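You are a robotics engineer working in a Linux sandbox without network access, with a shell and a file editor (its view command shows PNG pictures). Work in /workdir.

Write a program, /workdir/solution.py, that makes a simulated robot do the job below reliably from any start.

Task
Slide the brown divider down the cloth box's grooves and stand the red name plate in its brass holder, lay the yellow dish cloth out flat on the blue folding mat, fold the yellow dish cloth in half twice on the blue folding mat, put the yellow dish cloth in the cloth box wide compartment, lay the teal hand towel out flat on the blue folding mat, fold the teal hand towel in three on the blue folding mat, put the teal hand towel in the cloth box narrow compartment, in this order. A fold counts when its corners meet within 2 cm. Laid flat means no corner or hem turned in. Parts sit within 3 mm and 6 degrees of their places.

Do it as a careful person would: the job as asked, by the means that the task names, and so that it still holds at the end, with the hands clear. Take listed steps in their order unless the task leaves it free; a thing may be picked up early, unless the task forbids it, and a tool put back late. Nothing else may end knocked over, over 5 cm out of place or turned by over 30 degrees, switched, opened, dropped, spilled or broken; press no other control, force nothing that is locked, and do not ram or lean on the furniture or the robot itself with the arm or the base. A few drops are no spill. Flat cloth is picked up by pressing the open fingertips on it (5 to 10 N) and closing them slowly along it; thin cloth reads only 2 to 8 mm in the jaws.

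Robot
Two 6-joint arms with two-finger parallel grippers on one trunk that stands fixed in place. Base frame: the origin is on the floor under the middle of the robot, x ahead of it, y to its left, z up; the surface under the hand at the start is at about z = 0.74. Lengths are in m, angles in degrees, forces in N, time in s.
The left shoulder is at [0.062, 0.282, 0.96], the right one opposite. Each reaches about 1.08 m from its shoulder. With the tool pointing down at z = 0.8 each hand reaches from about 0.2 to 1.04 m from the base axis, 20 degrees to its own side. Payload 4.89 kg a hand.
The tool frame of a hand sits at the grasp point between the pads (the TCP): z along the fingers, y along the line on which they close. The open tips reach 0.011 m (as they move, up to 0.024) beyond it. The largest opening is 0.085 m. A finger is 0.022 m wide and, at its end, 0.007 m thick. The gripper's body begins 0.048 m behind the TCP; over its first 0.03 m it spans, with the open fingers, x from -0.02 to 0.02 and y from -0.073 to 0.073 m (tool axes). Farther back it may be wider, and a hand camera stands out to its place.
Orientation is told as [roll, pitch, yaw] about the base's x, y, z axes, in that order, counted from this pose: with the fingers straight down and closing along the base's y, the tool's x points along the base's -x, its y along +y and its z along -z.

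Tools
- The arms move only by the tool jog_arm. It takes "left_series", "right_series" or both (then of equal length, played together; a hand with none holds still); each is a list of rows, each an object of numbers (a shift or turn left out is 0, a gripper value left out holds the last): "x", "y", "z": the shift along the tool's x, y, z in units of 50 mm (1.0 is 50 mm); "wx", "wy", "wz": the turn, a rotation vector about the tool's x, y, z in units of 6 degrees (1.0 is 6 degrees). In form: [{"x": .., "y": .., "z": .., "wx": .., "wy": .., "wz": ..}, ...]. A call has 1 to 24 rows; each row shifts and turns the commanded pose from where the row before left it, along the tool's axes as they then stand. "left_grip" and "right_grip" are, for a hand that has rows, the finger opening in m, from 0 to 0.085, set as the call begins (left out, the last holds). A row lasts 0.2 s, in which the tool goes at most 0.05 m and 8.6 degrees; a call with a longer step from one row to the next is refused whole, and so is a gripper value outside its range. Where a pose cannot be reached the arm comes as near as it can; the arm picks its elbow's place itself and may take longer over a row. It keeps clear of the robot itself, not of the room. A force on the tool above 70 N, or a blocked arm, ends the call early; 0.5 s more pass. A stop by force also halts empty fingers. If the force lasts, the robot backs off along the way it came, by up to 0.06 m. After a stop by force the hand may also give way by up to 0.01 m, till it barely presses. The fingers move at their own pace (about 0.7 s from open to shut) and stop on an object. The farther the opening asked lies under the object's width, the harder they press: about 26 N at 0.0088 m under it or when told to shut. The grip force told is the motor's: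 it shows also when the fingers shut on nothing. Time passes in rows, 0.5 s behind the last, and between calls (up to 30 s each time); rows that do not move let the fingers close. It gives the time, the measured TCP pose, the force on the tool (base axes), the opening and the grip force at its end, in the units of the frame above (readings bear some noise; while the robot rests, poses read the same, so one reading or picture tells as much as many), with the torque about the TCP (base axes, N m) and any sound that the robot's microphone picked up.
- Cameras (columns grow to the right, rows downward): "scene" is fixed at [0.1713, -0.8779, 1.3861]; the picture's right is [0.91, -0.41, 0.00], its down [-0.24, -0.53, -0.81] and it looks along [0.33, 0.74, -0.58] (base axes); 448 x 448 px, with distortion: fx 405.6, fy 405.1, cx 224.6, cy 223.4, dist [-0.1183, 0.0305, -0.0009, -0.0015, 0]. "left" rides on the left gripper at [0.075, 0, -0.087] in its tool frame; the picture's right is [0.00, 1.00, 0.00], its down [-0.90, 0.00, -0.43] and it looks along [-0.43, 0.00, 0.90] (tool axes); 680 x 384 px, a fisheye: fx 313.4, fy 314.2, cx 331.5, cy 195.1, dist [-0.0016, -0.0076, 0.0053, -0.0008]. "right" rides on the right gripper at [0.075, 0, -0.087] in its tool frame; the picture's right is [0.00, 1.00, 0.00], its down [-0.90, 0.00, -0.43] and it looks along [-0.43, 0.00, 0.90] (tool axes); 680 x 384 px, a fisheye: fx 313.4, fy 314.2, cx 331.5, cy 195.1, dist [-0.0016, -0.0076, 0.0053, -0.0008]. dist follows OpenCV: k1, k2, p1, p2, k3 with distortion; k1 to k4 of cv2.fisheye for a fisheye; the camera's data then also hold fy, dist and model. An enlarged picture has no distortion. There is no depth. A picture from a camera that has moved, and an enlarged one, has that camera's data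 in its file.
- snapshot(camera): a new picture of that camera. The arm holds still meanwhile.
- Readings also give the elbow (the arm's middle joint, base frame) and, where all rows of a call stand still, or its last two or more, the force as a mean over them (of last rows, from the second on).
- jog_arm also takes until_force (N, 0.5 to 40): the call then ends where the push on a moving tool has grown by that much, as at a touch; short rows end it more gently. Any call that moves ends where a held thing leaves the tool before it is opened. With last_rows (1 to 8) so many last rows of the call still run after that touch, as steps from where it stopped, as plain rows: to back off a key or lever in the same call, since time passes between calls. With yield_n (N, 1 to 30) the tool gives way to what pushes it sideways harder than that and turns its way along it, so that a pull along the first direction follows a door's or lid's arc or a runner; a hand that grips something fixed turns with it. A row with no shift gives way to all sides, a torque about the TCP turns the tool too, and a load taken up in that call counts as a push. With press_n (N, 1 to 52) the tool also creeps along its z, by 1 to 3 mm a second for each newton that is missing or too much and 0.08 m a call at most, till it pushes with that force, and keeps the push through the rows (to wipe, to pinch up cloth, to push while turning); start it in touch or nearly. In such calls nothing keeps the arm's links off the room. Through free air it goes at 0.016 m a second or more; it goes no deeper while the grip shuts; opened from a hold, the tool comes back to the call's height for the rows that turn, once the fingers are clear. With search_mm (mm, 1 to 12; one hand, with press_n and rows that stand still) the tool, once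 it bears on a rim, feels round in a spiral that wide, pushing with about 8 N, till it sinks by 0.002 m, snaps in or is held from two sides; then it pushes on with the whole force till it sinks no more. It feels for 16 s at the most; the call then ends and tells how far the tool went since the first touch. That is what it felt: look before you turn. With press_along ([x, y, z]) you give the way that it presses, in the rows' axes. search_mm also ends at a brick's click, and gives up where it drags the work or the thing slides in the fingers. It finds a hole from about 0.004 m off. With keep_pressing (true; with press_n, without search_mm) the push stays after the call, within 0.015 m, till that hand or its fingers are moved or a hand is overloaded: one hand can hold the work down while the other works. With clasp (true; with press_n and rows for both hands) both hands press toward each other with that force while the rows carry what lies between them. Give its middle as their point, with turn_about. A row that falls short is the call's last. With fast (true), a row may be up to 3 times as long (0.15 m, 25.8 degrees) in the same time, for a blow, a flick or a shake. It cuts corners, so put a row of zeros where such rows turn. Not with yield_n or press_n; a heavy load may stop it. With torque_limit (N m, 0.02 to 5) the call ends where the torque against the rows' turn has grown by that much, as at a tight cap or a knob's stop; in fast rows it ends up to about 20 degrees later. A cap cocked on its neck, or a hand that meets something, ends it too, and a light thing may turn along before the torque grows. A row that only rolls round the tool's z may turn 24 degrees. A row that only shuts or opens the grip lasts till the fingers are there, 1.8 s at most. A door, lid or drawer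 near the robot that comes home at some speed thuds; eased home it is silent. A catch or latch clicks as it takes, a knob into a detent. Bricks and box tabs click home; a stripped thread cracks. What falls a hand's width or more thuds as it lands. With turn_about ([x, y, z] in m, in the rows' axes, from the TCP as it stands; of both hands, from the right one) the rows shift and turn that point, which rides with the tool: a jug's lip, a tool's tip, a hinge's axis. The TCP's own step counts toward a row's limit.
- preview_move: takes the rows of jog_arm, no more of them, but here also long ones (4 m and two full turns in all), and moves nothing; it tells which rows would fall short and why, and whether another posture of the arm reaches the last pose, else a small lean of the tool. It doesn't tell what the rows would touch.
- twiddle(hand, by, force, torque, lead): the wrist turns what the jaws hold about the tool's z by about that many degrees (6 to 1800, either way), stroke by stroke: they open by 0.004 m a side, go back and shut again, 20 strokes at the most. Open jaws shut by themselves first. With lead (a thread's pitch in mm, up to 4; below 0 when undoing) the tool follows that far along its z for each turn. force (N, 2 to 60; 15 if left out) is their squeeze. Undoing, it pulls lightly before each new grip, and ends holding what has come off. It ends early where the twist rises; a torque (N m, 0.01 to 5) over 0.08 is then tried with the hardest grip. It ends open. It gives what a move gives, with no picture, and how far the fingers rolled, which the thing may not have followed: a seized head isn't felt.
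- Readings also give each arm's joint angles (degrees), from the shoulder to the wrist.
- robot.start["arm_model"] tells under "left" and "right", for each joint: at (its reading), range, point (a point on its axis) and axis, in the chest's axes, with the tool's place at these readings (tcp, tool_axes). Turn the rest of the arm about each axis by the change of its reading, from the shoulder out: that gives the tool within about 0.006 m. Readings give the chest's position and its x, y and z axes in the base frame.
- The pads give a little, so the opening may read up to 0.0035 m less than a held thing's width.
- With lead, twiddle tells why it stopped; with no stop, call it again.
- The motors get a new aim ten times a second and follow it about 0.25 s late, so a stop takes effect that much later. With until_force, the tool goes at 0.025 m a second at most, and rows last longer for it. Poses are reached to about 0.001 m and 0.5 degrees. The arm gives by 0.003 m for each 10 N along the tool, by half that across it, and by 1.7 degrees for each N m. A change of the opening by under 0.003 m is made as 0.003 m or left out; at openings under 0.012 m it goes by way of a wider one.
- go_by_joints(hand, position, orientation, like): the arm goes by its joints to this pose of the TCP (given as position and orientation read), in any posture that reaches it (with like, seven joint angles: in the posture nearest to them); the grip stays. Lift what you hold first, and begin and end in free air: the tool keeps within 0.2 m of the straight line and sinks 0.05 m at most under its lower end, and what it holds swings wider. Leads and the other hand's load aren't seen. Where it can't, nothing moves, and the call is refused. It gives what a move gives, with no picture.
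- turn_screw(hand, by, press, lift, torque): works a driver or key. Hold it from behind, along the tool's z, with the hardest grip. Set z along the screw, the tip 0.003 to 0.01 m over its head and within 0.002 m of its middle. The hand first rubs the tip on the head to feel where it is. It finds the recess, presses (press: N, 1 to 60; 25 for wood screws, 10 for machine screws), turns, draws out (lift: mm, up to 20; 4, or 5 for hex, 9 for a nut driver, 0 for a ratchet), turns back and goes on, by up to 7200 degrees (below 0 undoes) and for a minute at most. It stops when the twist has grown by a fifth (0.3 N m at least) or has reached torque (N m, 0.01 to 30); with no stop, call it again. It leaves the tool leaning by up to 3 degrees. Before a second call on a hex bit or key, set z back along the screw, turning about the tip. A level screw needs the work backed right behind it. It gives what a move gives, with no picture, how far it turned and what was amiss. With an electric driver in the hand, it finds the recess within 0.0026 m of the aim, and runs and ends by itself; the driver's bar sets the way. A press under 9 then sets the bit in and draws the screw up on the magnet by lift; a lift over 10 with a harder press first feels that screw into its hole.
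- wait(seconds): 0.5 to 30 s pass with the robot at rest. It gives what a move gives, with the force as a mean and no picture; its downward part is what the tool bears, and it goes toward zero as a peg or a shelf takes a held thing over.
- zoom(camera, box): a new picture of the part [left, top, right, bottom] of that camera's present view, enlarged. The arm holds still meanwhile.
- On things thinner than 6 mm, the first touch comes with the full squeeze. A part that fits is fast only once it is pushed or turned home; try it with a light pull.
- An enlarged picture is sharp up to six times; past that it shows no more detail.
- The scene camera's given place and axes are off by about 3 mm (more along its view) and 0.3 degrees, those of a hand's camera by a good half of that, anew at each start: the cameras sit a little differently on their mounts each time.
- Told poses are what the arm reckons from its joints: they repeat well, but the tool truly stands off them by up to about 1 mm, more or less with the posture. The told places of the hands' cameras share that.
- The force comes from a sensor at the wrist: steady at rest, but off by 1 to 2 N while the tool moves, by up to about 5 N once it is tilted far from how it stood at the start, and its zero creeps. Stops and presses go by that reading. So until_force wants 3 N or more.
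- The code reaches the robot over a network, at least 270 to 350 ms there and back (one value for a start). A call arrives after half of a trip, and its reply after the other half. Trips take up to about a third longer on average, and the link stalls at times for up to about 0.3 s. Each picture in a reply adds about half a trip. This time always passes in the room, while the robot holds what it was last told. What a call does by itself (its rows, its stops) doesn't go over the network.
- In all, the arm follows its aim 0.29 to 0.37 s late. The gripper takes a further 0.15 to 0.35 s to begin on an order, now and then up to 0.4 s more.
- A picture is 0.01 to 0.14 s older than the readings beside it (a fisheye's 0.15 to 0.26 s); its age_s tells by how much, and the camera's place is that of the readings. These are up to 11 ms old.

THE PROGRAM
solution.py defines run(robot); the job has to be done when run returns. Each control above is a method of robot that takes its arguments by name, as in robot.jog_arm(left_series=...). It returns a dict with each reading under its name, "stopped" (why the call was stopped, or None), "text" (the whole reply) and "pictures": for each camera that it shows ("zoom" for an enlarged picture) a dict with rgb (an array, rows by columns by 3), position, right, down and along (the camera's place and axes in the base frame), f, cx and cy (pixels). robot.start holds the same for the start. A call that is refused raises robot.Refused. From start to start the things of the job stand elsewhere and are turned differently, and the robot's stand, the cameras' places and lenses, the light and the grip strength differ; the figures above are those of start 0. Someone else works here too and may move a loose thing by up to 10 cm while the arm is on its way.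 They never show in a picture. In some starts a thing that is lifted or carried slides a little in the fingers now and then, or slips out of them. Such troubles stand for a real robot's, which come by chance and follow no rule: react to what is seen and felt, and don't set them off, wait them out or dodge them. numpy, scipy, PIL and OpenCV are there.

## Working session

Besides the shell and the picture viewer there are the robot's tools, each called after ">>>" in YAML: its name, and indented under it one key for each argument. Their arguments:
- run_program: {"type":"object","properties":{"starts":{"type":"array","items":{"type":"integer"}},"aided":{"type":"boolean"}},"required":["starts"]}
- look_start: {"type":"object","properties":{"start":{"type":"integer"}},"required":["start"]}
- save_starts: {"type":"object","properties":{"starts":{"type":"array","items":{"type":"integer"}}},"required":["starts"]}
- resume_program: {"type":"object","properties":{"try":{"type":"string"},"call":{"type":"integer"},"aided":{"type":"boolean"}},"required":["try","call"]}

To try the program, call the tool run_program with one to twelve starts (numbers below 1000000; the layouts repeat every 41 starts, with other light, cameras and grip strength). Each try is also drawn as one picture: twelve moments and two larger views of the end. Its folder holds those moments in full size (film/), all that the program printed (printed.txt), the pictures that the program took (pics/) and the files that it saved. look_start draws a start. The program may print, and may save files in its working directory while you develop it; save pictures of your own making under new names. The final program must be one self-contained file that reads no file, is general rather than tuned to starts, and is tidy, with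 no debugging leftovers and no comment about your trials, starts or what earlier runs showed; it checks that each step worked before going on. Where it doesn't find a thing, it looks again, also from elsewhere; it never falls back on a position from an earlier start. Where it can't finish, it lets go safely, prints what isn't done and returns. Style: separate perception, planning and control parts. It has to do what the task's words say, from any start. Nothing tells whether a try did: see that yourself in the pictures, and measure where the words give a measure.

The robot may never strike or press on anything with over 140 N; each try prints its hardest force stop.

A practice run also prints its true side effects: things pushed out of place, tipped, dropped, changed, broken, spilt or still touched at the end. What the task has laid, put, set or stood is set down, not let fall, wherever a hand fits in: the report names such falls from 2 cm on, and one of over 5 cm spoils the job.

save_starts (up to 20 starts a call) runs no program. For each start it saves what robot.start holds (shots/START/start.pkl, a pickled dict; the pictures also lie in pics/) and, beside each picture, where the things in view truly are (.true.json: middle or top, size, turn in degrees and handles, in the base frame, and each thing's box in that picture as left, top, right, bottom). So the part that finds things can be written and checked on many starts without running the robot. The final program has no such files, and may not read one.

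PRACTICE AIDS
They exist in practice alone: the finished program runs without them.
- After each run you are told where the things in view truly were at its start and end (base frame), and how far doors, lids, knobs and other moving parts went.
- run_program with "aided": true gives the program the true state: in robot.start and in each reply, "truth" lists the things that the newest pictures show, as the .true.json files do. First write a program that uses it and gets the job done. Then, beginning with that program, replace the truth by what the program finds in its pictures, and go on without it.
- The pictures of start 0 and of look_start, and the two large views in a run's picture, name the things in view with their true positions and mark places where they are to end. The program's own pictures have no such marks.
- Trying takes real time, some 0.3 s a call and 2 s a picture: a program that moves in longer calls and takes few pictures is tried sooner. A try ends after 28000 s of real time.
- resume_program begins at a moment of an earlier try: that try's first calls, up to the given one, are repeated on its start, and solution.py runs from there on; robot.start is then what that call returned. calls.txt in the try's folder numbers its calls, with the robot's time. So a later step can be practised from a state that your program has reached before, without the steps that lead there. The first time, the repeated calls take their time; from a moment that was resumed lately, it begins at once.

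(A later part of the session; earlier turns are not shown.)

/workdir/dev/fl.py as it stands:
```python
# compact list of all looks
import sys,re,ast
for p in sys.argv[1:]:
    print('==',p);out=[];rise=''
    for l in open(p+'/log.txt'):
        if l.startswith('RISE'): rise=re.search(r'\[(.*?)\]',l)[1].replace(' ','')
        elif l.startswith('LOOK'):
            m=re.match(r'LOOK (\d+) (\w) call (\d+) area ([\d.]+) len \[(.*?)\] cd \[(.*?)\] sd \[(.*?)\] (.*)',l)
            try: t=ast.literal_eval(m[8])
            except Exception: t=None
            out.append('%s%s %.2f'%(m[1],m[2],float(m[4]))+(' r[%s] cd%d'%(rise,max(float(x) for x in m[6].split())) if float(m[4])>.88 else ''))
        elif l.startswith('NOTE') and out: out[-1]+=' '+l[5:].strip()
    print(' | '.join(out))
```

>>> run_program:
  starts: [100,101,102,103,104,105,106,107,108,109,110,111]

```text
start 100: the program ran to its end; ended at 1664 s after 796 calls; force stops 0; side effects: none; picture: runs/080_start100/film.png
truly, at the start (base frame, m): brown divider middle [0.846, -0.174, 0.768], turned -94.0 degrees; red name plate middle [0.906, -0.178, 0.781], turned -94.0 degrees; yellow dish cloth middle [0.569, 0.204, 0.758], its own corners [[0.551, 0.215, 0.741], [0.54, 0.143, 0.741], [0.623, 0.192, 0.741], [0.545, 0.296, 0.741]], 23% lying open; blue folding mat top [0.62, -0.08, 0.742], turned -90.0 degrees; cloth box wide compartment top [0.687, -0.43, 0.746], turned -90.0 degrees; teal hand towel middle [0.805, 0.199, 0.751], its own corners [[0.78, 0.335, 0.741], [0.88, 0.223, 0.741], [0.889, 0.097, 0.746], [0.702, 0.154, 0.742]], 47% lying open; cloth box narrow compartment top [0.533, -0.43, 0.746], turned -90.0 degrees; cloth box middle [0.635, -0.43, 0.758],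 turned -90.0 degrees; slotted rest middle [0.876, -0.176, 0.749], turned -94.0 degrees
truly, at the end (base frame, m): brown divider middle [0.596, -0.431, 0.768], turned -90.0 degrees; red name plate middle [0.792, -0.43, 0.781], turned -90.0 degrees; yellow dish cloth middle [0.618, -0.093, 0.744], its own corners [[0.474, -0.233, 0.747], [0.757, -0.23, 0.755], [0.762, 0.049, 0.743], [0.476, 0.05, 0.75]], 98% lying open; blue folding mat top [0.62, -0.08, 0.742], turned -90.0 degrees; cloth box wide compartment top [0.689, -0.43, 0.746], turned -90.0 degrees; teal hand towel middle [0.805, 0.199, 0.751], its own corners [[0.78, 0.335, 0.741], [0.88, 0.223, 0.741], [0.889, 0.097, 0.746], [0.702, 0.154, 0.742]], 47% lying open; cloth box narrow compartment top [0.535, -0.43, 0.746], turned -90.0 degrees; cloth box middle [0.637, -0.43, 0.758], turned -90.0 degrees
truly, parts that move: number thirty-four staff locker door turns from 0 (shut) to 92 (open) degrees: 0 at the start, 0 to 0 on the way, 0 at the end
Done: sliding the brown divider down its grooves 126
Done: standing the red name plate in its holder 206
y fold False 473
y fold False 1028
Stopped: time. Not done: folding and stowing the yellow dish cloth; folding and stowing the teal hand towel 1659

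start 101: the program ran to its end; ended at 1674 s after 763 calls; force stops 0; side effects: none; picture: runs/080_start101/film.png
truly, at the start (base frame, m): brown divider middle [0.815, -0.091, 0.768], turned -91.0 degrees; red name plate middle [0.875, -0.091, 0.781], turned -91.0 degrees; yellow dish cloth middle [0.509, 0.323, 0.761], its own corners [[0.497, 0.329, 0.741], [0.492, 0.257, 0.745], [0.577, 0.318, 0.741], [0.484, 0.413, 0.741]], 19% lying open; blue folding mat top [0.57, 0.02, 0.742], turned -90.0 degrees; cloth box wide compartment top [0.637, -0.33, 0.746], turned -90.0 degrees; teal hand towel middle [0.765, 0.322, 0.754], its own corners [[0.836, 0.384, 0.76], [0.82, 0.292, 0.741], [0.764, 0.197, 0.742], [0.678, 0.358, 0.741]], 35% lying open; cloth box narrow compartment top [0.483, -0.33, 0.746], turned -90.0 degrees; cloth box middle [0.585, -0.33, 0.758], turned -90.0 degrees; slotted rest middle [0.845, -0.091, 0.749], turned -91.0 degrees
truly, at the end (base frame, m): brown divider middle [0.543, -0.33, 0.768], turned -90.0 degrees; red name plate middle [0.74, -0.331, 0.781], turned -90.0 degrees; yellow dish cloth middle [0.658, 0.028, 0.75], its own corners [[0.677, 0.146, 0.762], [0.565, -0.027, 0.754], [0.571, -0.013, 0.745], [0.643, 0.125, 0.743]], 33% lying open; blue folding mat top [0.57, 0.02, 0.742], turned -90.0 degrees; cloth box wide compartment top [0.637, -0.33, 0.746], turned -90.0 degrees; teal hand towel middle [0.765, 0.322, 0.754], its own corners [[0.836, 0.384, 0.76], [0.82, 0.292, 0.741], [0.764, 0.197, 0.742], [0.678, 0.358, 0.741]], 35% lying open; cloth box narrow compartment top [0.483, -0.33, 0.746], turned -90.0 degrees; cloth box middle [0.585, -0.33, 0.758], turned -90.0 degrees
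truly, parts that move: number thirty-four staff locker door turns from 0 (shut) to 92 (open) degrees: 0 at the start, 0 to 0 on the way, 0 at the end
Done: sliding the brown divider down its grooves 95
Done: standing the red name plate in its holder 188
y fold False 654
y fold False 1605
Stopped: time. Not done: folding and stowing the yellow dish cloth; folding and stowing the teal hand towel 1669

start 102: the program ran to its end; ended at 1348 s after 666 calls; force stops 0; side effects: none; picture: runs/080_start102/film.png
truly, at the start (base frame, m): brown divider middle [0.917, -0.104, 0.768], turned -72.0 degrees; red name plate middle [0.974, -0.085, 0.781], turned -72.0 degrees; yellow dish cloth middle [0.633, 0.374, 0.758], its own corners [[0.606, 0.379, 0.741], [0.613, 0.308, 0.741], [0.703, 0.37, 0.741], [0.589, 0.466, 0.743]], 26% lying open; blue folding mat top [0.67, 0.02, 0.742], turned -90.0 degrees; cloth box wide compartment top [0.737, -0.33, 0.746], turned -90.0 degrees; teal hand towel middle [0.85, 0.324, 0.752], its own corners [[0.9, 0.445, 0.741], [0.919, 0.304, 0.741], [0.915, 0.216, 0.746], [0.754, 0.264, 0.741]], 44% lying open; cloth box narrow compartment top [0.583, -0.33, 0.746], turned -90.0 degrees; cloth box middle [0.685, -0.33, 0.758], turned -90.0 degrees
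truly, at the end (base frame, m): brown divider middle [0.643, -0.329, 0.768], turned -90.0 degrees; red name plate middle [0.84, -0.329, 0.781], turned -90.0 degrees; yellow dish cloth middle [0.737, -0.347, 0.75], its own corners [[0.804, -0.283, 0.762], [0.801, -0.281, 0.764], [0.799, -0.28, 0.747], [0.803, -0.282, 0.76]], 25% lying open; blue folding mat top [0.67, 0.02, 0.742], turned -90.0 degrees; cloth box wide compartment top [0.737, -0.33, 0.746], turned -90.0 degrees; teal hand towel middle [0.584, -0.326, 0.75], its own corners [[0.542, -0.448, 0.75], [0.543, -0.206, 0.747], [0.619, -0.203, 0.763], [0.612, -0.447, 0.769]], 33% lying open; cloth box narrow compartment top [0.583, -0.33, 0.746], turned -90.0 degrees; cloth box middle [0.684, -0.33, 0.758], turned -90.0 degrees
truly, parts that move: number thirty-four staff locker door turns from 0 (shut) to 92 (open) degrees: 0 at the start, 0 to 0 on the way, 0 at the end; broom cupboard door turns from 0 (shut) to 108 (open) degrees: 0 at the start, 0 to 0 on the way, 0 at the end
Done: sliding the brown divider down its grooves 110
Done: standing the red name plate in its holder 179
y fold False 595
y fold True 1056
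y stow True 1108
Done: folding and stowing the yellow dish cloth 1108
t fold True 1267
t stow True 1344
Done: folding and stowing the teal hand towel 1344

start 103: the program ran to its end; ended at 947 s after 491 calls; force stops 0; side effects: none; picture: runs/080_start103/film.png
truly, at the start (base frame, m): brown divider middle [0.78, -0.033, 0.768], turned -90.0 degrees; red name plate middle [0.84, -0.033, 0.781], turned -90.0 degrees; yellow dish cloth middle [0.522, 0.34, 0.757], its own corners [[0.492, 0.355, 0.741], [0.485, 0.281, 0.741], [0.568, 0.328, 0.741], [0.506, 0.43, 0.741]], 29% lying open; blue folding mat top [0.57, -0.03, 0.742], turned -90.0 degrees; cloth box wide compartment top [0.637, -0.38, 0.746], turned -90.0 degrees; teal hand towel middle [0.748, 0.253, 0.753], its own corners [[0.824, 0.313, 0.769], [0.819, 0.217, 0.741], [0.785, 0.134, 0.758], [0.616, 0.248, 0.741]], 46% lying open; cloth box narrow compartment top [0.483, -0.38, 0.746], turned -90.0 degrees; cloth box middle [0.585, -0.38, 0.758], turned -90.0 degrees; slotted rest middle [0.81, -0.033, 0.749], turned -90.0 degrees
truly, at the end (base frame, m): brown divider middle [0.544, -0.38, 0.768], turned -90.0 degrees; red name plate middle [0.74, -0.379, 0.781], turned -90.0 degrees; yellow dish cloth middle [0.636, -0.397, 0.75], its own corners [[0.7, -0.327, 0.754], [0.692, -0.33, 0.751], [0.705, -0.33, 0.76], [0.707, -0.328, 0.759]], 27% lying open; blue folding mat top [0.57, -0.03, 0.742], turned -90.0 degrees; cloth box wide compartment top [0.637, -0.38, 0.746], turned -90.0 degrees; teal hand towel middle [0.473, -0.374, 0.75], its own corners [[0.437, -0.251, 0.747], [0.507, -0.255, 0.766], [0.501, -0.496, 0.763], [0.433, -0.498, 0.747]], 34%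 lying open; cloth box narrow compartment top [0.483, -0.38, 0.746], turned -90.0 degrees; cloth box middle [0.585, -0.38, 0.758], turned -90.0 degrees
truly, parts that move: number thirty-four staff locker door turns from 0 (shut) to 92 (open) degrees: 0 at the start, 0 to 0 on the way, 0 at the end; broom cupboard door turns from 0 (shut) to 108 (open) degrees: 0 at the start, 0 to 0 on the way, 0 at the end
Done: sliding the brown divider down its grooves 89
Done: standing the red name plate in its holder 156
y fold True 654
y stow True 703
Done: folding and stowing the yellow dish cloth 703
t fold True 865
t stow True 944
Done: folding and stowing the teal hand towel 944

start 104: the program ran to its end; ended at 1082 s after 560 calls; force stops 0; side effects: none; picture: runs/080_start104/film.png
truly, at the start (base frame, m): brown divider middle [0.738, -0.037, 0.768], turned -93.0 degrees; red name plate middle [0.798, -0.039, 0.781], turned -93.0 degrees; yellow dish cloth middle [0.486, 0.346, 0.758], its own corners [[0.46, 0.336, 0.741], [0.485, 0.278, 0.744], [0.562, 0.336, 0.741], [0.442, 0.438, 0.745]], 27% lying open; blue folding mat top [0.52, -0.03, 0.742], turned -90.0 degrees; cloth box wide compartment top [0.587, -0.38, 0.746], turned -90.0 degrees; teal hand towel middle [0.693, 0.253, 0.752], its own corners [[0.65, 0.385, 0.741], [0.769, 0.288, 0.741], [0.795, 0.16, 0.747], [0.593, 0.2, 0.741]], 48% lying open; cloth box narrow compartment top [0.433, -0.38, 0.746], turned -90.0 degrees; cloth box middle [0.535, -0.38, 0.758], turned -90.0 degrees; slotted rest middle [0.768, -0.038, 0.749], turned -93.0 degrees
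truly, at the end (base frame, m): brown divider middle [0.494, -0.381, 0.768], turned -90.0 degrees; red name plate middle [0.691, -0.384, 0.781], turned -90.0 degrees; yellow dish cloth middle [0.586, -0.401, 0.75], its own corners [[0.65, -0.331, 0.748], [0.653, -0.328, 0.752], [0.654, -0.334, 0.762], [0.647, -0.331, 0.747]], 25% lying open; blue folding mat top [0.52, -0.03, 0.742], turned -90.0 degrees; cloth box wide compartment top [0.587, -0.383, 0.746], turned -90.0 degrees; teal hand towel middle [0.426, -0.375, 0.75], its own corners [[0.446, -0.498, 0.766], [0.466, -0.257, 0.766], [0.396, -0.254, 0.747], [0.38, -0.494, 0.747]], 34% lying open; cloth box narrow compartment top [0.433, -0.382, 0.746], turned -90.0 degrees; cloth box middle [0.535, -0.382, 0.758], turned -90.0 degrees
truly, parts that move: number thirty-four staff locker door turns from 0 (shut) to 92 (open) degrees: 0 at the start, 0 to 0 on the way, 0 at the end; broom cupboard door turns from 0 (shut) to 108 (open) degrees: 0 at the start, 0 to 0 on the way, 0 at the end
Done: sliding the brown divider down its grooves 155
Done: standing the red name plate in its holder 345
y fold True 601
y stow True 654
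Done: folding and stowing the yellow dish cloth 654
t fold True 998
t stow True 1079
Done: folding and stowing the teal hand towel 1079

start 105: the program ran to its end; ended at 720 s after 366 calls; force stops 0; side effects: none; picture: runs/080_start105/film.png
truly, at the start (base frame, m): brown divider middle [0.851, -0.16, 0.768], turned -82.0 degrees; red name plate middle [0.91, -0.152, 0.781], turned -82.0 degrees; yellow dish cloth middle [0.539, 0.176, 0.76], its own corners [[0.512, 0.187, 0.741], [0.521, 0.106, 0.741], [0.595, 0.177, 0.742], [0.497, 0.27, 0.741]], 25% lying open; blue folding mat top [0.62, -0.13, 0.742], turned -90.0 degrees; cloth box wide compartment top [0.688, -0.48, 0.746], turned -90.0 degrees; teal hand towel middle [0.738, 0.227, 0.753], its own corners [[0.802, 0.298, 0.767], [0.807, 0.207, 0.741], [0.782, 0.111, 0.741], [0.615, 0.209, 0.743]], 41% lying open; cloth box narrow compartment top [0.534, -0.48, 0.746], turned -90.0 degrees; cloth box middle [0.635, -0.48, 0.758], turned -90.0 degrees; slotted rest middle [0.88, -0.156, 0.749], turned -82.0 degrees
truly, at the end (base frame, m): brown divider middle [0.596, -0.48, 0.768], turned -90.0 degrees; red name plate middle [0.792, -0.48, 0.781], turned -90.0 degrees; yellow dish cloth middle [0.721, 0.266, 0.75], its own corners [[0.791, 0.245, 0.742], [0.75, 0.313, 0.789], [0.661, 0.235, 0.753], [0.827, 0.241, 0.741]], 28% lying open; blue folding mat top [0.62, -0.13, 0.742], turned -90.0 degrees; cloth box wide compartment top [0.689, -0.48, 0.746], turned -90.0 degrees; teal hand towel middle [0.735, 0.236, 0.757], its own corners [[0.833, 0.14, 0.741], [0.719, 0.266, 0.76], [0.772, 0.229, 0.762], [0.699, 0.188, 0.743]], 42% lying open; cloth box narrow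 compartment top [0.535, -0.48, 0.746], turned -90.0 degrees; cloth box middle [0.636, -0.48, 0.758], turned -90.0 degrees
truly, parts that move: number thirty-four staff locker door turns from 0 (shut) to 92 (open) degrees: 0 at the start, 0 to 0 on the way, 0 at the end; broom cupboard door turns from 0 (shut) to 108 (open) degrees: 0 at the start, 0 to 0 on the way, 0 at the end
Done: sliding the brown divider down its grooves 97
Done: standing the red name plate in its holder 169
Stopped: the yellow dish cloth offers no edge to take it by. Not done: folding and stowing the yellow dish cloth; folding and stowing the teal hand towel 716

start 106: the program ran to its end; ended at 2019 s after 1009 calls; force stops 0; side effects: none; picture: runs/080_start106/film.png
truly, at the start (base frame, m): brown divider middle [0.75, -0.094, 0.768], turned -95.0 degrees; red name plate middle [0.81, -0.099, 0.781], turned -95.0 degrees; yellow dish cloth middle [0.442, 0.357, 0.759], its own corners [[0.421, 0.373, 0.741], [0.403, 0.305, 0.741], [0.503, 0.334, 0.741], [0.413, 0.446, 0.746]], 25% lying open; blue folding mat top [0.52, 0.02, 0.742], turned -90.0 degrees; cloth box wide compartment top [0.587, -0.33, 0.746], turned -90.0 degrees; teal hand towel middle [0.655, 0.35, 0.751], its own corners [[0.688, 0.483, 0.741], [0.744, 0.357, 0.741], [0.729, 0.238, 0.753], [0.524, 0.313, 0.744]], 52% lying open; cloth box narrow compartment top [0.433, -0.33, 0.746], turned -90.0 degrees; cloth box middle [0.535, -0.33, 0.758], turned -90.0 degrees; slotted rest middle [0.78, -0.096, 0.749], turned -95.0 degrees
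truly, at the end (base frame, m): brown divider middle [0.497, -0.33, 0.768], turned -90.0 degrees; red name plate middle [0.693, -0.328, 0.781], turned 90.0 degrees; yellow dish cloth middle [0.59, -0.346, 0.751], its own corners [[0.647, -0.272, 0.755], [0.651, -0.288, 0.761], [0.653, -0.275, 0.747], [0.649, -0.273, 0.752]], 25% lying open; blue folding mat top [0.52, 0.02, 0.742], turned -90.0 degrees; cloth box wide compartment top [0.59, -0.329, 0.746], turned -90.0 degrees; teal hand towel middle [0.432, -0.321, 0.75], its own corners [[0.457, -0.446, 0.765], [0.388, -0.445, 0.747], [0.397, -0.197, 0.747], [0.472, -0.203, 0.765]], 33% lying open; cloth box narrow compartment top [0.436, -0.33, 0.746], turned -90.0 degrees; cloth box middle [0.537, -0.329, 0.758], turned -90.0 degrees
truly, parts that move: number thirty-four staff locker door turns from 0 (shut) to 92 (open) degrees: 0 at the start, 0 to 0 on the way, 0 at the end; broom cupboard door turns from 0 (shut) to 108 (open) degrees: 0 at the start, 0 to 0 on the way, 0 at the end
Done: sliding the brown divider down its grooves 188
Done: standing the red name plate in its holder 481
y fold False 851
y fold False 1291
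y fold True 1635
y stow True 1689
Done: folding and stowing the yellow dish cloth 1689
t fold True 1905
t stow True 2016
Done: folding and stowing the teal hand towel 2016

start 107: the program ran to its end; ended at 1601 s after 743 calls; force stops 1, the hardest at 70 N; side effects: linen oshibori is still touched; picture: runs/080_start107/film.png
truly, at the start (base frame, m): brown divider middle [0.809, 0.026, 0.768], turned -97.0 degrees; red name plate middle [0.869, 0.019, 0.781], turned -97.0 degrees; yellow dish cloth middle [0.505, 0.371, 0.759], its own corners [[0.482, 0.373, 0.741], [0.473, 0.299, 0.748], [0.578, 0.348, 0.741], [0.454, 0.449, 0.749]], 26% lying open; blue folding mat top [0.57, 0.02, 0.742], turned -90.0 degrees; cloth box wide compartment top [0.638, -0.33, 0.746], turned -90.0 degrees; teal hand towel middle [0.73, 0.295, 0.753], its own corners [[0.786, 0.416, 0.742], [0.813, 0.281, 0.741], [0.779, 0.175, 0.741], [0.624, 0.243, 0.741]], 45% lying open; cloth box narrow compartment top [0.484, -0.33, 0.746], turned -90.0 degrees; cloth box middle [0.585, -0.33, 0.758], turned -90.0 degrees; slotted rest middle [0.839, 0.023, 0.749], turned -97.0 degrees
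truly, at the end (base frame, m): brown divider middle [0.545, -0.331, 0.768], turned -90.0 degrees; red name plate middle [0.741, -0.33, 0.781], turned -90.0 degrees; yellow dish cloth middle [0.637, -0.348, 0.751], its own corners [[0.701, -0.277, 0.757], [0.702, -0.281, 0.754], [0.703, -0.279, 0.747], [0.702, -0.279, 0.76]], 25% lying open; blue folding mat top [0.57, 0.02, 0.742], turned -90.0 degrees; cloth box wide compartment top [0.638, -0.33, 0.746], turned -90.0 degrees; teal hand towel middle [0.354, -0.268, 0.889], its own corners [[0.428, -0.3, 0.979], [0.333, -0.296, 0.832], [0.393, -0.299, 0.759], [0.347, -0.214, 0.807]], 13% lying open; cloth box narrow compartment top [0.484, -0.33, 0.746], turned -90.0 degrees; cloth box middle [0.585, -0.33, 0.758], turned -90.0 degrees
truly, parts that move: number thirty-four staff locker door turns from 0 (shut) to 92 (open) degrees: 0 at the start, 0 to 0 on the way, 0 at the end; broom cupboard door turns from 0 (shut) to 108 (open) degrees: 0 at the start, 0 to 0 on the way, 0 at the end
Done: sliding the brown divider down its grooves 101
Done: standing the red name plate in its holder 173
y fold False 513
y fold False 919
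y fold True 1176
y stow True 1233
Done: folding and stowing the yellow dish cloth 1233
t fold True 1426
Stopped: the teal hand towel is not to be seen. Not done: folding and stowing the teal hand towel 1586

start 108: the program ran to its end; ended at 838 s after 465 calls; force stops 47, the hardest at 118 N; side effects: linen oshibori is still touched; picture: runs/080_start108/film.png
truly, at the start (base frame, m): brown divider middle [0.821, -0.051, 0.768], turned -82.0 degrees; red name plate middle [0.88, -0.043, 0.781], turned -82.0 degrees; yellow dish cloth middle [0.486, 0.346, 0.759], its own corners [[0.477, 0.357, 0.741], [0.462, 0.286, 0.742], [0.573, 0.343, 0.741], [0.492, 0.45, 0.742]], 23% lying open; blue folding mat top [0.57, 0.02, 0.742], turned -90.0 degrees; cloth box wide compartment top [0.637, -0.33, 0.746], turned -90.0 degrees; teal hand towel middle [0.728, 0.329, 0.754], its own corners [[0.78, 0.405, 0.775], [0.81, 0.331, 0.741], [0.769, 0.207, 0.741], [0.604, 0.302, 0.741]], 42% lying open; cloth box narrow compartment top [0.483, -0.33, 0.746], turned -90.0 degrees; cloth box middle [0.585, -0.33, 0.758], turned -90.0 degrees; slotted rest middle [0.851, -0.047, 0.749], turned -82.0 degrees
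truly, at the end (base frame, m): brown divider middle [0.544, -0.33, 0.768], turned -90.0 degrees; red name plate middle [0.74, -0.332, 0.781], turned -90.0 degrees; yellow dish cloth middle [0.638, -0.347, 0.75], its own corners [[0.704, -0.278, 0.762], [0.698, -0.277, 0.747], [0.699, -0.279, 0.748], [0.702, -0.277, 0.752]], 26% lying open; blue folding mat top [0.57, 0.02, 0.742], turned -90.0 degrees; cloth box wide compartment top [0.637, -0.331, 0.746], turned -90.0 degrees; teal hand towel middle [0.475, 0.038, 0.879], its own corners [[0.517, 0.029, 0.947], [0.479, 0.081, 0.844], [0.485, 0.056, 0.743], [0.505, 0.044, 0.795]], 13% lying open; cloth box narrow compartment top [0.483, -0.33, 0.746], turned -90.0 degrees; cloth box middle [0.584, -0.331, 0.758], turned -90.0 degrees; slotted rest middle [0.854, -0.046, 0.749], turned -83.0 degrees
truly, parts that move: number thirty-four staff locker door turns from 0 (shut) to 92 (open) degrees: 0 at the start, 0 to 0 on the way, 0 at the end; broom cupboard door turns from 0 (shut) to 108 (open) degrees: 0 at the start, 0 to 0 on the way, 0 at the end
Done: sliding the brown divider down its grooves 93
Done: standing the red name plate in its holder 208
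y fold True 488
y stow True 545
Done: folding and stowing the yellow dish cloth 545
t fold True 665
Stopped: the teal hand towel is not to be seen. Not done: folding and stowing the teal hand towel 831

start 109: the program ran to its end; ended at 1248 s after 609 calls; force stops 0; side effects: none; picture: runs/080_start109/film.png
truly, at the start (base frame, m): brown divider middle [0.894, -0.041, 0.768], turned -92.0 degrees; red name plate middle [0.954, -0.042, 0.781], turned -92.0 degrees; yellow dish cloth middle [0.584, 0.319, 0.762], its own corners [[0.562, 0.331, 0.741], [0.564, 0.252, 0.744], [0.629, 0.295, 0.741], [0.612, 0.422, 0.741]], 27% lying open; blue folding mat top [0.67, 0.02, 0.742], turned -90.0 degrees; cloth box wide compartment top [0.737, -0.33, 0.746], turned -90.0 degrees; teal hand towel middle [0.819, 0.32, 0.752], its own corners [[0.779, 0.449, 0.741], [0.893, 0.361, 0.741], [0.919, 0.236, 0.744], [0.721, 0.257, 0.742]], 47% lying open; cloth box narrow compartment top [0.583, -0.33, 0.746], turned -90.0 degrees; cloth box middle [0.685, -0.33, 0.758], turned -90.0 degrees; broom cupboard door middle [0.609, 0.85, 1.015], turned to 0.0 degrees (shut 0.0, open 108.0)
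truly, at the end (base frame, m): brown divider middle [0.642, -0.329, 0.768], turned -89.0 degrees; red name plate middle [0.839, -0.326, 0.781], turned -90.0 degrees; yellow dish cloth middle [0.735, -0.348, 0.75], its own corners [[0.794, -0.274, 0.755], [0.8, -0.276, 0.749], [0.801, -0.276, 0.747], [0.804, -0.288, 0.762]], 26% lying open; blue folding mat top [0.67, 0.02, 0.742], turned -90.0 degrees; cloth box wide compartment top [0.735, -0.328, 0.746], turned -90.0 degrees; teal hand towel middle [0.579, -0.326, 0.75], its own corners [[0.599, -0.2, 0.76], [0.63, -0.441, 0.763], [0.549, -0.451, 0.747], [0.531, -0.203, 0.747]], 34% lying open; cloth box narrow compartment top [0.581, -0.329, 0.746], turned -90.0 degrees; cloth box middle [0.683, -0.328, 0.758], turned -90.0 degrees
truly, parts that move: broom cupboard door turns from 0 (shut) to 108 (open) degrees: 0 at the start, 0 to 0 on the way, 0 at the end; number thirty-four staff locker door turns from 0 (shut) to 92 (open) degrees: 0 at the start, 0 to 0 on the way, 0 at the end
Done: sliding the brown divider down its grooves 107
Done: standing the red name plate in its holder 207
y fold True 845
y stow True 904
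Done: folding and stowing the yellow dish cloth 904
t fold True 1167
t stow True 1245
Done: folding and stowing the teal hand towel 1245

start 110: the program ran to its end; ended at 1072 s after 564 calls; force stops 0; side effects: none; picture: runs/080_start110/film.png
truly, at the start (base frame, m): brown divider middle [0.782, -0.088, 0.768], turned -88.0 degrees; red name plate middle [0.842, -0.086, 0.781], turned -88.0 degrees; yellow dish cloth middle [0.509, 0.263, 0.759], its own corners [[0.481, 0.275, 0.741], [0.483, 0.207, 0.741], [0.567, 0.256, 0.741], [0.488, 0.359, 0.742]], 26% lying open; blue folding mat top [0.57, -0.08, 0.742], turned -90.0 degrees; cloth box wide compartment top [0.637, -0.43, 0.746], turned -90.0 degrees; teal hand towel middle [0.772, 0.262, 0.754], its own corners [[0.804, 0.348, 0.751], [0.835, 0.285, 0.741], [0.866, 0.173, 0.749], [0.69, 0.193, 0.741]], 36% lying open; cloth box narrow compartment top [0.483, -0.43, 0.746], turned -90.0 degrees; cloth box middle [0.585, -0.43, 0.758], turned -90.0 degrees; slotted rest middle [0.812, -0.087, 0.749], turned -88.0 degrees
truly, at the end (base frame, m): brown divider middle [0.544, -0.431, 0.768], turned -90.0 degrees; red name plate middle [0.741, -0.432, 0.781], turned -90.0 degrees; yellow dish cloth middle [0.64, -0.45, 0.75], its own corners [[0.711, -0.382, 0.757], [0.71, -0.38, 0.756], [0.704, -0.383, 0.754], [0.704, -0.384, 0.752]], 26% lying open; blue folding mat top [0.57, -0.08, 0.742], turned -90.0 degrees; cloth box wide compartment top [0.637, -0.431, 0.746], turned -90.0 degrees; teal hand towel middle [0.472, -0.427, 0.75], its own corners [[0.501, -0.304, 0.762], [0.503, -0.545, 0.765], [0.435, -0.552, 0.747], [0.432, -0.304, 0.747]], 34% lying open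; cloth box narrow compartment top [0.483, -0.431, 0.746], turned -90.0 degrees; cloth box middle [0.584, -0.431, 0.758], turned -90.0 degrees
truly, parts that move: number thirty-four staff locker door turns from 0 (shut) to 92 (open) degrees: 0 at the start, 0 to 0 on the way, 0 at the end; broom cupboard door turns from 0 (shut) to 108 (open) degrees: 0 at the start, 0 to 0 on the way, 0 at the end
Done: sliding the brown divider down its grooves 195
Done: standing the red name plate in its holder 288
y fold True 756
y stow True 811
Done: folding and stowing the yellow dish cloth 811
t fold True 990
t stow True 1070
Done: folding and stowing the teal hand towel 1070

start 111: the program ran to its end; ended at 1707 s after 829 calls; force stops 0; side effects: none; picture: runs/080_start111/film.png
truly, at the start (base frame, m): brown divider middle [0.92, -0.174, 0.768], turned -92.0 degrees; red name plate middle [0.98, -0.176, 0.781], turned -92.0 degrees; yellow dish cloth middle [0.619, 0.261, 0.758], its own corners [[0.595, 0.263, 0.741], [0.632, 0.193, 0.747], [0.673, 0.268, 0.741], [0.565, 0.354, 0.741]], 27% lying open; blue folding mat top [0.67, -0.08, 0.742], turned -90.0 degrees; cloth box wide compartment top [0.737, -0.43, 0.746], turned -90.0 degrees; teal hand towel middle [0.892, 0.209, 0.753], its own corners [[0.865, 0.342, 0.741], [0.963, 0.23, 0.741], [0.965, 0.098, 0.742], [0.789, 0.176, 0.742]], 44% lying open; cloth box narrow compartment top [0.583, -0.43, 0.746], turned -90.0 degrees; cloth box middle [0.685, -0.43, 0.758], turned -90.0 degrees; slotted rest middle [0.95, -0.175, 0.749], turned -92.0 degrees
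truly, at the end (base frame, m): brown divider middle [0.643, -0.429, 0.768], turned -90.0 degrees; red name plate middle [0.838, -0.427, 0.781], turned -90.0 degrees; yellow dish cloth middle [0.737, -0.101, 0.756], its own corners [[0.588, -0.086, 0.746], [0.811, 0.038, 0.743], [0.818, -0.209, 0.746], [0.814, -0.214, 0.751]], 48% lying open; blue folding mat top [0.67, -0.08, 0.742], turned -90.0 degrees; cloth box wide compartment top [0.736, -0.428, 0.746], turned -90.0 degrees; teal hand towel middle [0.892, 0.209, 0.753], its own corners [[0.865, 0.342, 0.741], [0.963, 0.23, 0.741], [0.965, 0.098, 0.742], [0.789, 0.176, 0.742]], 44% lying open; cloth box narrow compartment top [0.582, -0.429, 0.746], turned -90.0 degrees; cloth box middle [0.683, -0.428, 0.758], turned -90.0 degrees
truly, parts that move: number thirty-four staff locker door turns from 0 (shut) to 92 (open) degrees: 0 at the start, 0 to 0 on the way, 0 at the end; broom cupboard door turns from 0 (shut) to 108 (open) degrees: 0 at the start, 0 to 0 on the way, 0 at the end
Done: sliding the brown divider down its grooves 93
Done: standing the red name plate in its holder 373
y fold False 638
y fold False 1424
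Stopped: time. Not done: folding and stowing the yellow dish cloth; folding and stowing the teal hand towel 1702
```

```bash
cd /workdir; python3 dev/fl.py runs/080_start1{00,01,02,03,04,05,06,07,08,09,10,11} 2>&1 | cut -c1-2600
```

```text
== runs/080_start100
0y 0.21 l2.4 l2.0 | 1y 0.44 l2.8/r3.6 l1.6/r1.6 | 2y 1.02 r[1,5,4,0] cd2 FLIP l3.6/r2.8 l2.0/r1.6 | 3y 0.49 FLIP l3.6 !PINCH | 4y 0.48 FLIP l8.8 l2.4 | 5y 0.23 foldBAD UNFOLD l3.2/r2.4 l0.0/r0.0 | 6y 0.59 l1.2/r2.4 !LOST | 7y 0.21 l3.6/r3.2 l2.4/r3.2 | 8y 0.21 r7.2 r2.4 | 9y 0.43 l9.6/r9.2 l4.0/r2.4 | 10y 0.69 l8.8/r2.8 l2.4/r4.4 | 11y 0.76 l4.8/r2.8 l1.6/r1.6 | 12y 1.00 r[3,5,2,4] cd7 FLIP l2.4/r2.8 l2.8/r2.4 | 13y 0.48 FLIP l10.4 l2.8 | 14y 0.24 foldBAD UNFOLD l3.6/r6.8 l3.2/r3.2 | 15y 0.43 l4.0/r4.4 l3.6/r0.0 | 16y 0.41 l2.8/r11.2 l1.6/r0.0 | 17y 0.56 l2.8/r3.6 l2.0/r2.8 | 18y 0.84 l3.2/r3.6 l2.0/r3.6 | 19y 0.99 r[4,11,3,2] cd20 s r2.0 | 20y 0.99 r[2,11,4,1] cd26 l8.0/r2.8 l1.6/r1.6 | 21y 0.99 r[1,3,2,10] cd24 s l2.4 | 22y 1.00 r[2,4,3,9] cd13 l2.8/r2.8 l1.6/r1.6 | 23y 0.99 r[4,2,1,5] cd14 s l2.4 | 24y 1.01 r[3,3,2,7] cd17 l2.8/r2.4 l1.6/r1.6 | 25y 1.00 r[3,9,1,5] cd14 s r2.0 | 26y 1.01 r[3,8,1,5] cd8
== runs/080_start101
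0y 0.16 !NOPATH l3.3 l4.1 | 1y 0.19 l4.4/r3.7 l2.2/r3.7 | 2y 0.46 l3.0/r3.7 l2.2/r1.9 | 3y 0.68 l9.6/r3.7 l3.0/r2.2 | 4y 0.86 l3.7/r1.9 l1.9/r0.0 | 5y 1.00 r[4,3,4,3] cd4 FLIP l3.0/r2.2 l1.5/r1.5 | 6y 0.49 FLIP l6.3 l1.5 | 7y 0.25 foldBAD UNFOLD l2.2/r3.7 l0.0/r3.3 | 8y 0.25 l8.5/r3.0 l1.5/r5.2 | 9y 0.27 l4.4/r4.1 l1.9/r3.0 | 10y 0.55 l3.0/r2.2 l3.0/r0.0 | 11y 0.78 l2.2/r4.1 l2.2/r1.9 | 12y 0.83 l7.8/r3.0 l1.5/r1.9 | 13y 0.97 r[6,6,6,10] cd13 s r0.7 | 14y 0.96 r[4,5,4,9] cd13 s l2.2 | 15y 0.92 r[3,7,6,10] cd13 l3.0/r3.0 l2.2/r3.0 | 16y 0.95 r[7,7,8,9] cd9 s l1.5 | 17y 0.96 r[7,7,4,3] cd10 s l1.9 | 18y 0.99 r[8,8,7,3] cd25 l3.0/r1.9 l4.8/r0.0 | 19y 0.95 r[5,0,0,4] cd19 s l1.5 | 20y 0.98 r[6,0,1,3] cd12 FIX FIX | 21y 0.99 r[7,2,3,4] cd12 FLIP l2.2/r4.1 l2.2/r1.5 | 22y 0.47 FLIP l6.3 l3.7 | 23y 0.24 TOP s l6.7 | 24y 0.23 TOP s l6.3 | 25y 0.23 foldBAD UNFOLD l3.0/r1.5 l2.2/r0.4 | 26y 0.32
== runs/080_start102
0y 0.23 !NOPATH l4.4 l3.3 | 1y 0.29 l3.7/r3.0 l1.9/r2.2 | 2y 0.61 l1.1/r4.8 !LOST | 3y 0.45 l3.7/r6.7 l1.5/r1.5 | 4y 1.01 r[7,3,7,2] cd9 FLIP l3.0/r4.1 l1.5/r2.2 | 5y 0.50 FLIP l9.2 l2.2 | 6y 0.24 TOP s l3.3 | 7y 0.24 TOP s l3.0 | 8y 0.25 foldBAD UNFOLD l3.0/r3.0 l0.0/r0.0 | 9y 0.58 l1.1/r3.3 !LOST | 10y 0.42 l3.0/r8.1 l1.5/r3.0 | 11y 0.85 l4.1/r3.3 l1.1/r1.5 | 12y 0.95 r[3,3,24,7] cd11 s l4.8 | 13y 0.95 r[4,3,12,7] cd10 FIX FIX | 14y 1.00 r[3,3,13,8] cd16 l8.1/r2.2 l1.5/r1.5 | 15y 1.01 r[6,5,4,5] cd7 FLIP l3.7/r3.0 l1.5/r1.5 | 16y 0.49 FLIP l9.6 l3.3 | 17y 0.24 foldOK STOW r4.8 | 18y 0.24 stowOK | 19t 0.42 l1.9 l0.0 | 20t 0.48 l4.4/r4.1 l1.9/r1.5 | 21t 1.02 r[7,3,2,1] cd2 F3 l1.9/r4.1 | 22t 0.32 foldOK STOW l7.0/r6.3 | 23t 0.34 FIX | 24t 0.31 stowOK
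== runs/080_start103
0y 0.27 l12.4/r3.2 l6.4 l6.8/r4.8 | 1y 0.36 l3.2/r2.7 l2.0/r4.4 | 2y 0.53 l2.7/r5.2 l3.2/r1.6 | 3y 0.96 r[0,3,1,13] cd14 s l2.4 | 4y 0.96 r[2,2,3,10] cd15 l5.2/r3.2 l2.0/r0.0 | 5y 0.99 r[3,13,2,0] cd17 s r2.0 | 6y 0.99 r[1,8,3,1] cd12 l7.6/r3.6 l2.0/r2.0 | 7y 1.02 r[3,4,3,2] cd9 FLIP l2.4/r2.4 l2.0/r2.0 | 8y 0.50 FLIP l6.8 l2.4 | 9y 0.25 foldOK STOW r7.6 | 10y 0.25 stowOK | 11t 0.44 l7.6/r2.4 l3.2/r8.8 | 12t 0.70 l6.4/r2.4 l2.0/r1.6 | 13t 1.01 r[3,2,2,0] cd4 F3 l2.4/r2.4 | 14t 0.32 foldOK STOW l7.6/r3.2 | 15t 0.37 FIX | 16t 0.32 stowOK
== runs/080_start104
0y 0.24 l2.8/r4.5 l1.7/r2.5 | 1y 0.81 l3.6/r3.6 l2.0/r2.0 | 2y 1.02 r[4,0,-2,6] cd2 FLIP l2.8/r2.8 l2.0/r1.7 | 3y 0.51 FLIP l6.4 l2.5 | 4y 0.25 foldOK STOW r6.4 | 5y 0.25 stowOK | 6t 0.47 l3.6/r2.8 l3.1/r2.5 | 7t 0.81 l11.2/r3.9 l2.5/r1.7 | 8t 0.99 r[0,1,13,0] cd20 s l2.8 | 9t 0.97 r[1,4,6,1] cd9 FIX FIX | 10t 0.98 r[0,1,13,2] cd9 FIX | 11t 0.98 r[0,2,13,0] cd9 l2.8/r2.5 l1.7/r2.0 | 12t 1.01 r[6,1,2,1] cd7 F3 l2.8/r3.6 | 13t 0.31 foldOK STOW l3.1/r2.8 | 14t 0.37 FIX | 15t 0.31 stowOK
== runs/080_start105
0y 0.23 | 1y 0.22 l7.5/r3.1 l0.0/r3.1 | 2y 0.37 | 3t 0.27 CLEAR r4.4 | 4y 0.47 l5.1/r3.1 l2.4/r3.1 | 5y 0.42 | 6t 0.21 CLEAR r4.4 | 7y 0.35 l2.4/r7.1 l2.4/r3.1 | 8y 0.44 | 9t 0.33 CLEAR r3.1 | 10y 0.37 l3.7 l0.0 | 11y 0.57 l2.7/r1.4 | 12y 0.15 | 13t 0.23 CLEAR r4.4 | 14y 0.08 | 15y 0.10 !NOPATH
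== runs/080_start106
0y 0.23 | 1y 0.22 l2.0/r3.5 l2.0/r3.1 | 2y 0.60 l0.0/r9.7 l2.7 l1.6/r6.2 | 3y 0.73 l5.1/r2.3 l1.6/r0.0 | 4y 0.98 r[1,-1,5,2] cd7 FIX FIX | 5y 0.98 r[0,0,7,3] cd5 FLIP l2.0/r2.7 l2.0/r1.6 | 6y 0.49 FLIP l3.9 !PINCH | 7y 0.47 foldBAD UNFOLD l3.1/r2.0 l2.3/r0.0 | 8y 0.87 l3.1/r3.5 l1.6/r2.0 | 9y 1.02 r[0,4,3,6] cd12 s l1.6 | 10y 1.01 r[1,4,1,5] cd14 s r1.6 | 11y 1.01 r[1,9,0,4] cd13 l4.3/r3.5 l2.0/r1.6 | 12y 1.02 r[3,6,6,6] cd11 FLIP l2.3/r4.7 l1.6/r3.1 | 13y 0.48 FLIP l3.9 !PINCH | 14y 0.46 FLIP l3.1 !PINCH | 15y 0.45 FLIP l4.3 !PINCH | 16y 0.44 foldBAD UNFOLD l2.3/r3.5 l0.0/r1.6 | 17y 0.84 l3.1/r3.1 l1.6/r2.3 | 18y 1.00 r[11,12,3,9] cd13 s r1.6 | 19y 1.00 r[9,9,3,7] cd11 l1.6/r2.3 l0.0/r0.0 | 20y 1.01 r[1,5,5,3] cd8 FLIP l1.6/r2.3 l2.0/r1.6 | 21y 0.50 FLIP l8.2 l2.3 | 22y 0.24 foldOK STOW r3.9 | 23y 0.24 stowOK | 24t 0.50 l3.9/r3.5 l1.6/r2.3 | 25t 0.98 r[0,15,3,0] cd9 s r2.0 | 26t 0.96 r[0,12,1,-1] cd17 l5.1/r2.3 l1.6/r1.6 | 27t 1.01 r[0,4,3,17] cd10 F3 l2.0/r2.0 | 28t 0.32 foldOK STOW l2.7/r5.1 | 29t 0.36 FIX | 30t 0.34 FIX | 31t 0.31 stowOK
== runs/080_start107
0y 0.23 l3.2/r4.0 l3.6/r5.2 | 1y 0.26 l2.7/r9.2 l2.7/r0.0 | 2y 0.75 l5.2/r2.4 l2.0/r1.6 | 3y 1.00 r[5,7,1,7] cd8 FLIP l2.4/r2.4 l2.4/r2.0 | 4y 0.50 FLIP l4.8 l3.6 | 5y 0.24 foldBAD UNFOLD l5.2/r5.2 l0.0/r3.2 | 6y 0.24 l8.0/r2.4 l6.4/r3.6 | 7y 0.62 l3.6/r3.6 l0.0/r1.6 | 8y 0.94 r[3,5,6,6] cd26 l4.0/r3.6 l2.0/r2.0 | 9y 0.97 r[7,6,6,4] cd9 s l0.0 | 10y 0.98 r[5,6,2,4] cd8 FIX FIX | 11y 0.98 r[6,3,3,4] cd7 FLIP l4.4/r3.2 l2.0/r2.0 | 12y 0.48 foldBAD UNFOLD l2.4/r4.8 l0.0/r3.6 | 13y 0.83 l2.4/r2.4 l1.6/r1.6 | 14y 1.02 r[6,0,6,4] cd7 FLIP l2.4/r2.4 l1.6/r2.0 | 15y 0.51 FLIP l8.8 l2.7 | 16y 0.24 foldOK STOW r6.0 | 17y 0.24 stowOK | 18t 0.43 l4.4/r5.2 l1.6/r2.4 | 19t 0.94 r[0,17,3,0] cd4 l2.4/r4.4 l2.0/r2.0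 | 20t 1.01 r[0,4,5,7] cd4 F3 l2.7/r2.4 | 21t 0.32 foldOK STOW l4.8/r3.6 | 22t 0.35 FIX
== runs/080_start108
0y 0.19 | 1y 0.19 l2.8/r2.8 l4.3/r6.8 | 2y 0.87 l3.1/r2.8 l1.5/r1.9 | 3y 1.01 r[6,6,3,0] cd7 FLIP l4.0/r2.5 l1.5/r1.9 | 4y 0.50 FLIP l4.7 l2.8 | 5y 0.25 foldOK STOW r6.8 | 6y 0.24 stowOK | 7t 0.39 l2.8/r2.8 l1.9/r1.5 | 8t 1.01 r[3,1,0,7] cd6 F3 l2.8/r2.8 | 9t 0.32 foldOK STOW l4.3/r2.8 | 10t 0.37 FIX | 13t 0.64 | 15t 0.50 | 17t 0.62 | 21t 0.15
== runs/080_start109
0y 0.24 | 1y 0.24 l3.6/r3.9 l1.7/r3.6 | 2y 0.73 l3.1/r2.5 l1.7/r1.7 | 3y 0.98 r[2,1,13,5] cd5 FIX | 4y 0.98 r[1,0,9,6] cd3 FIX | 5y 0.96 r[0,-2,7,5] cd3 l2.5/r3.1 l1.7/r1.7 | 6y 1.01 r[3,8,7,3] cd8 l2.8/r2.0 l5.3/r0.0 | 7y 0.96 r[12,3,10,3] cd11 s r2.0 | 8y 0.98 r[5,3,6,5] cd3 FIX FIX | 9y 0.99 r[4,2,4,2] cd3 FIX | 10y 0.98 r[5,2,4,2] cd3 l3.6/r8.1 l1.7/r1.7 | 11y 0.99 r[6,2,3,6] cd3 FLIP l1.7/r2.5 l0.0/r8.7 | 12y 0.49 FLIP l9.5 l2.5 | 13y 0.24 TOP s l2.5 | 14y 0.24 foldOK STOW r6.4 | 15y 0.25 stowOK | 16t 0.45 l2.8/r2.8 l0.0/r1.7 | 17t 0.44 l0.0/r3.6 l3.6 l0.0/r10.4 | 18t 0.76 l3.1/r2.5 l1.7/r1.7 | 19t 1.01 r[3,1,3,11] cd9 F3 l2.8/r3.1 | 20t 0.32 foldOK STOW l5.6/r5.9 | 21t 0.36 FIX | 22t 0.33 stowOK
== runs/080_start110
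0y 0.23 l4.0/r3.6 l10.0/r5.2 | 1y 0.75 l2.7/r3.6 l4.0/r1.6 | 2y 0.91 r[3,0,4,10] cd2 l2.7/r2.7 l1.6/r1.6 | 3y 1.00 r[7,6,3,4] cd9 s r1.6 | 4y 1.01 r[8,9,0,5] cd7 l3.2/r4.8 l2.0/r1.6 | 5y 0.99 r[6,5,2,6] cd9 FIX | 6y 0.99 r[5,3,2,7] cd9 l4.8/r2.7 l1.6/r1.6 | 7y 1.00 r[2,1,3,7] cd8 FLIP l3.2/r4.0 l2.0/r1.6 | 8y 0.50 FLIP l7.2 l2.4 | 9y 0.25 foldOK STOW r6.8 | 10y 0.25 stowOK | 11t 0.34 l2.7/r3.2 l4.0/r1.6 | 12t 0.94 r[0,20,20,0] cd13 l4.8/r2.4 l1.6/r2.4 | 13t 0.99 r[3,4,2,6] cd4 F3 l2.4/r2.7 | 14t 0.32 foldOK STOW l3.2/r6.8 | 15t 0.38 FIX | 16t 0.32 stowOK
== runs/080_start111
0y 0.24 l2.9/r3.5 l4.0/r4.8 | 1y 0.74 l2.4/r3.2 l4.0/r1.6 | 2y 0.98 r[7,1,7,4] cd7 FLIP l3.5/r3.5 l1.6/r1.6 | 3y 0.49 FLIP l3.2 !PINCH | 4y 0.48 FLIP l3.5 !PINCH | 5y 0.47 foldBAD UNFOLD l2.4/r2.4 l0.0/r0.0 | 6y 0.90 r[8,11,3,4] cd7 l6.7/r3.5 l7.7/r2.4 | 7y 0.84 l4.5/r3.2 l1.6/r2.4 | 8y 0.98 r[7,3,5,3] cd11 s r1.6 | 9y 0.98 r[8,2,5,3] cd13 l2.4/r2.9 l0.0/r1.9 | 10y 1.00 r[8,5,7,0] cd13 s l1.3 | 11y 0.98 r[5,2,9,1] cd16 l2.9/r3.2 l1.3/r2.4 | 12y 0.96 r[10,4,9,3] cd11 s r1.9 | 13y 0.98 r[5,3,9,2] cd7 FIX | 14y 0.97 r[4,3,10,1] cd8 FIX | 15y 0.96 r[5,2,8,2] cd8 l4.5/r3.2 l2.9/r1.6 | 16y 0.99 r[5,4,11,4] cd15 s l0.0 | 17y 0.98 r[6,3,6,3] cd14 l3.2/r3.2 l2.4/r1.9 | 18y 0.96 r[6,12,9,3] cd15 s r1.6 | 19y 0.97 r[9,5,11,3] cd16 FLIP l2.9/r3.2 l1.6/r4.8 | 20y 0.48 FLIP l4.5 l3.5 | 21y 0.23 foldBAD UNFOLD l3.5/r2.4 l2.9/r1.6 | 22y 0.31 l3.2/r3.5 l2.9/r3.5 | 23y 0.37 l1.6/r6.4 l1.6/r2.9 | 24y 0.53 l2.4/r6.7 l1.6/r2.9 | 25y 0.47
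```

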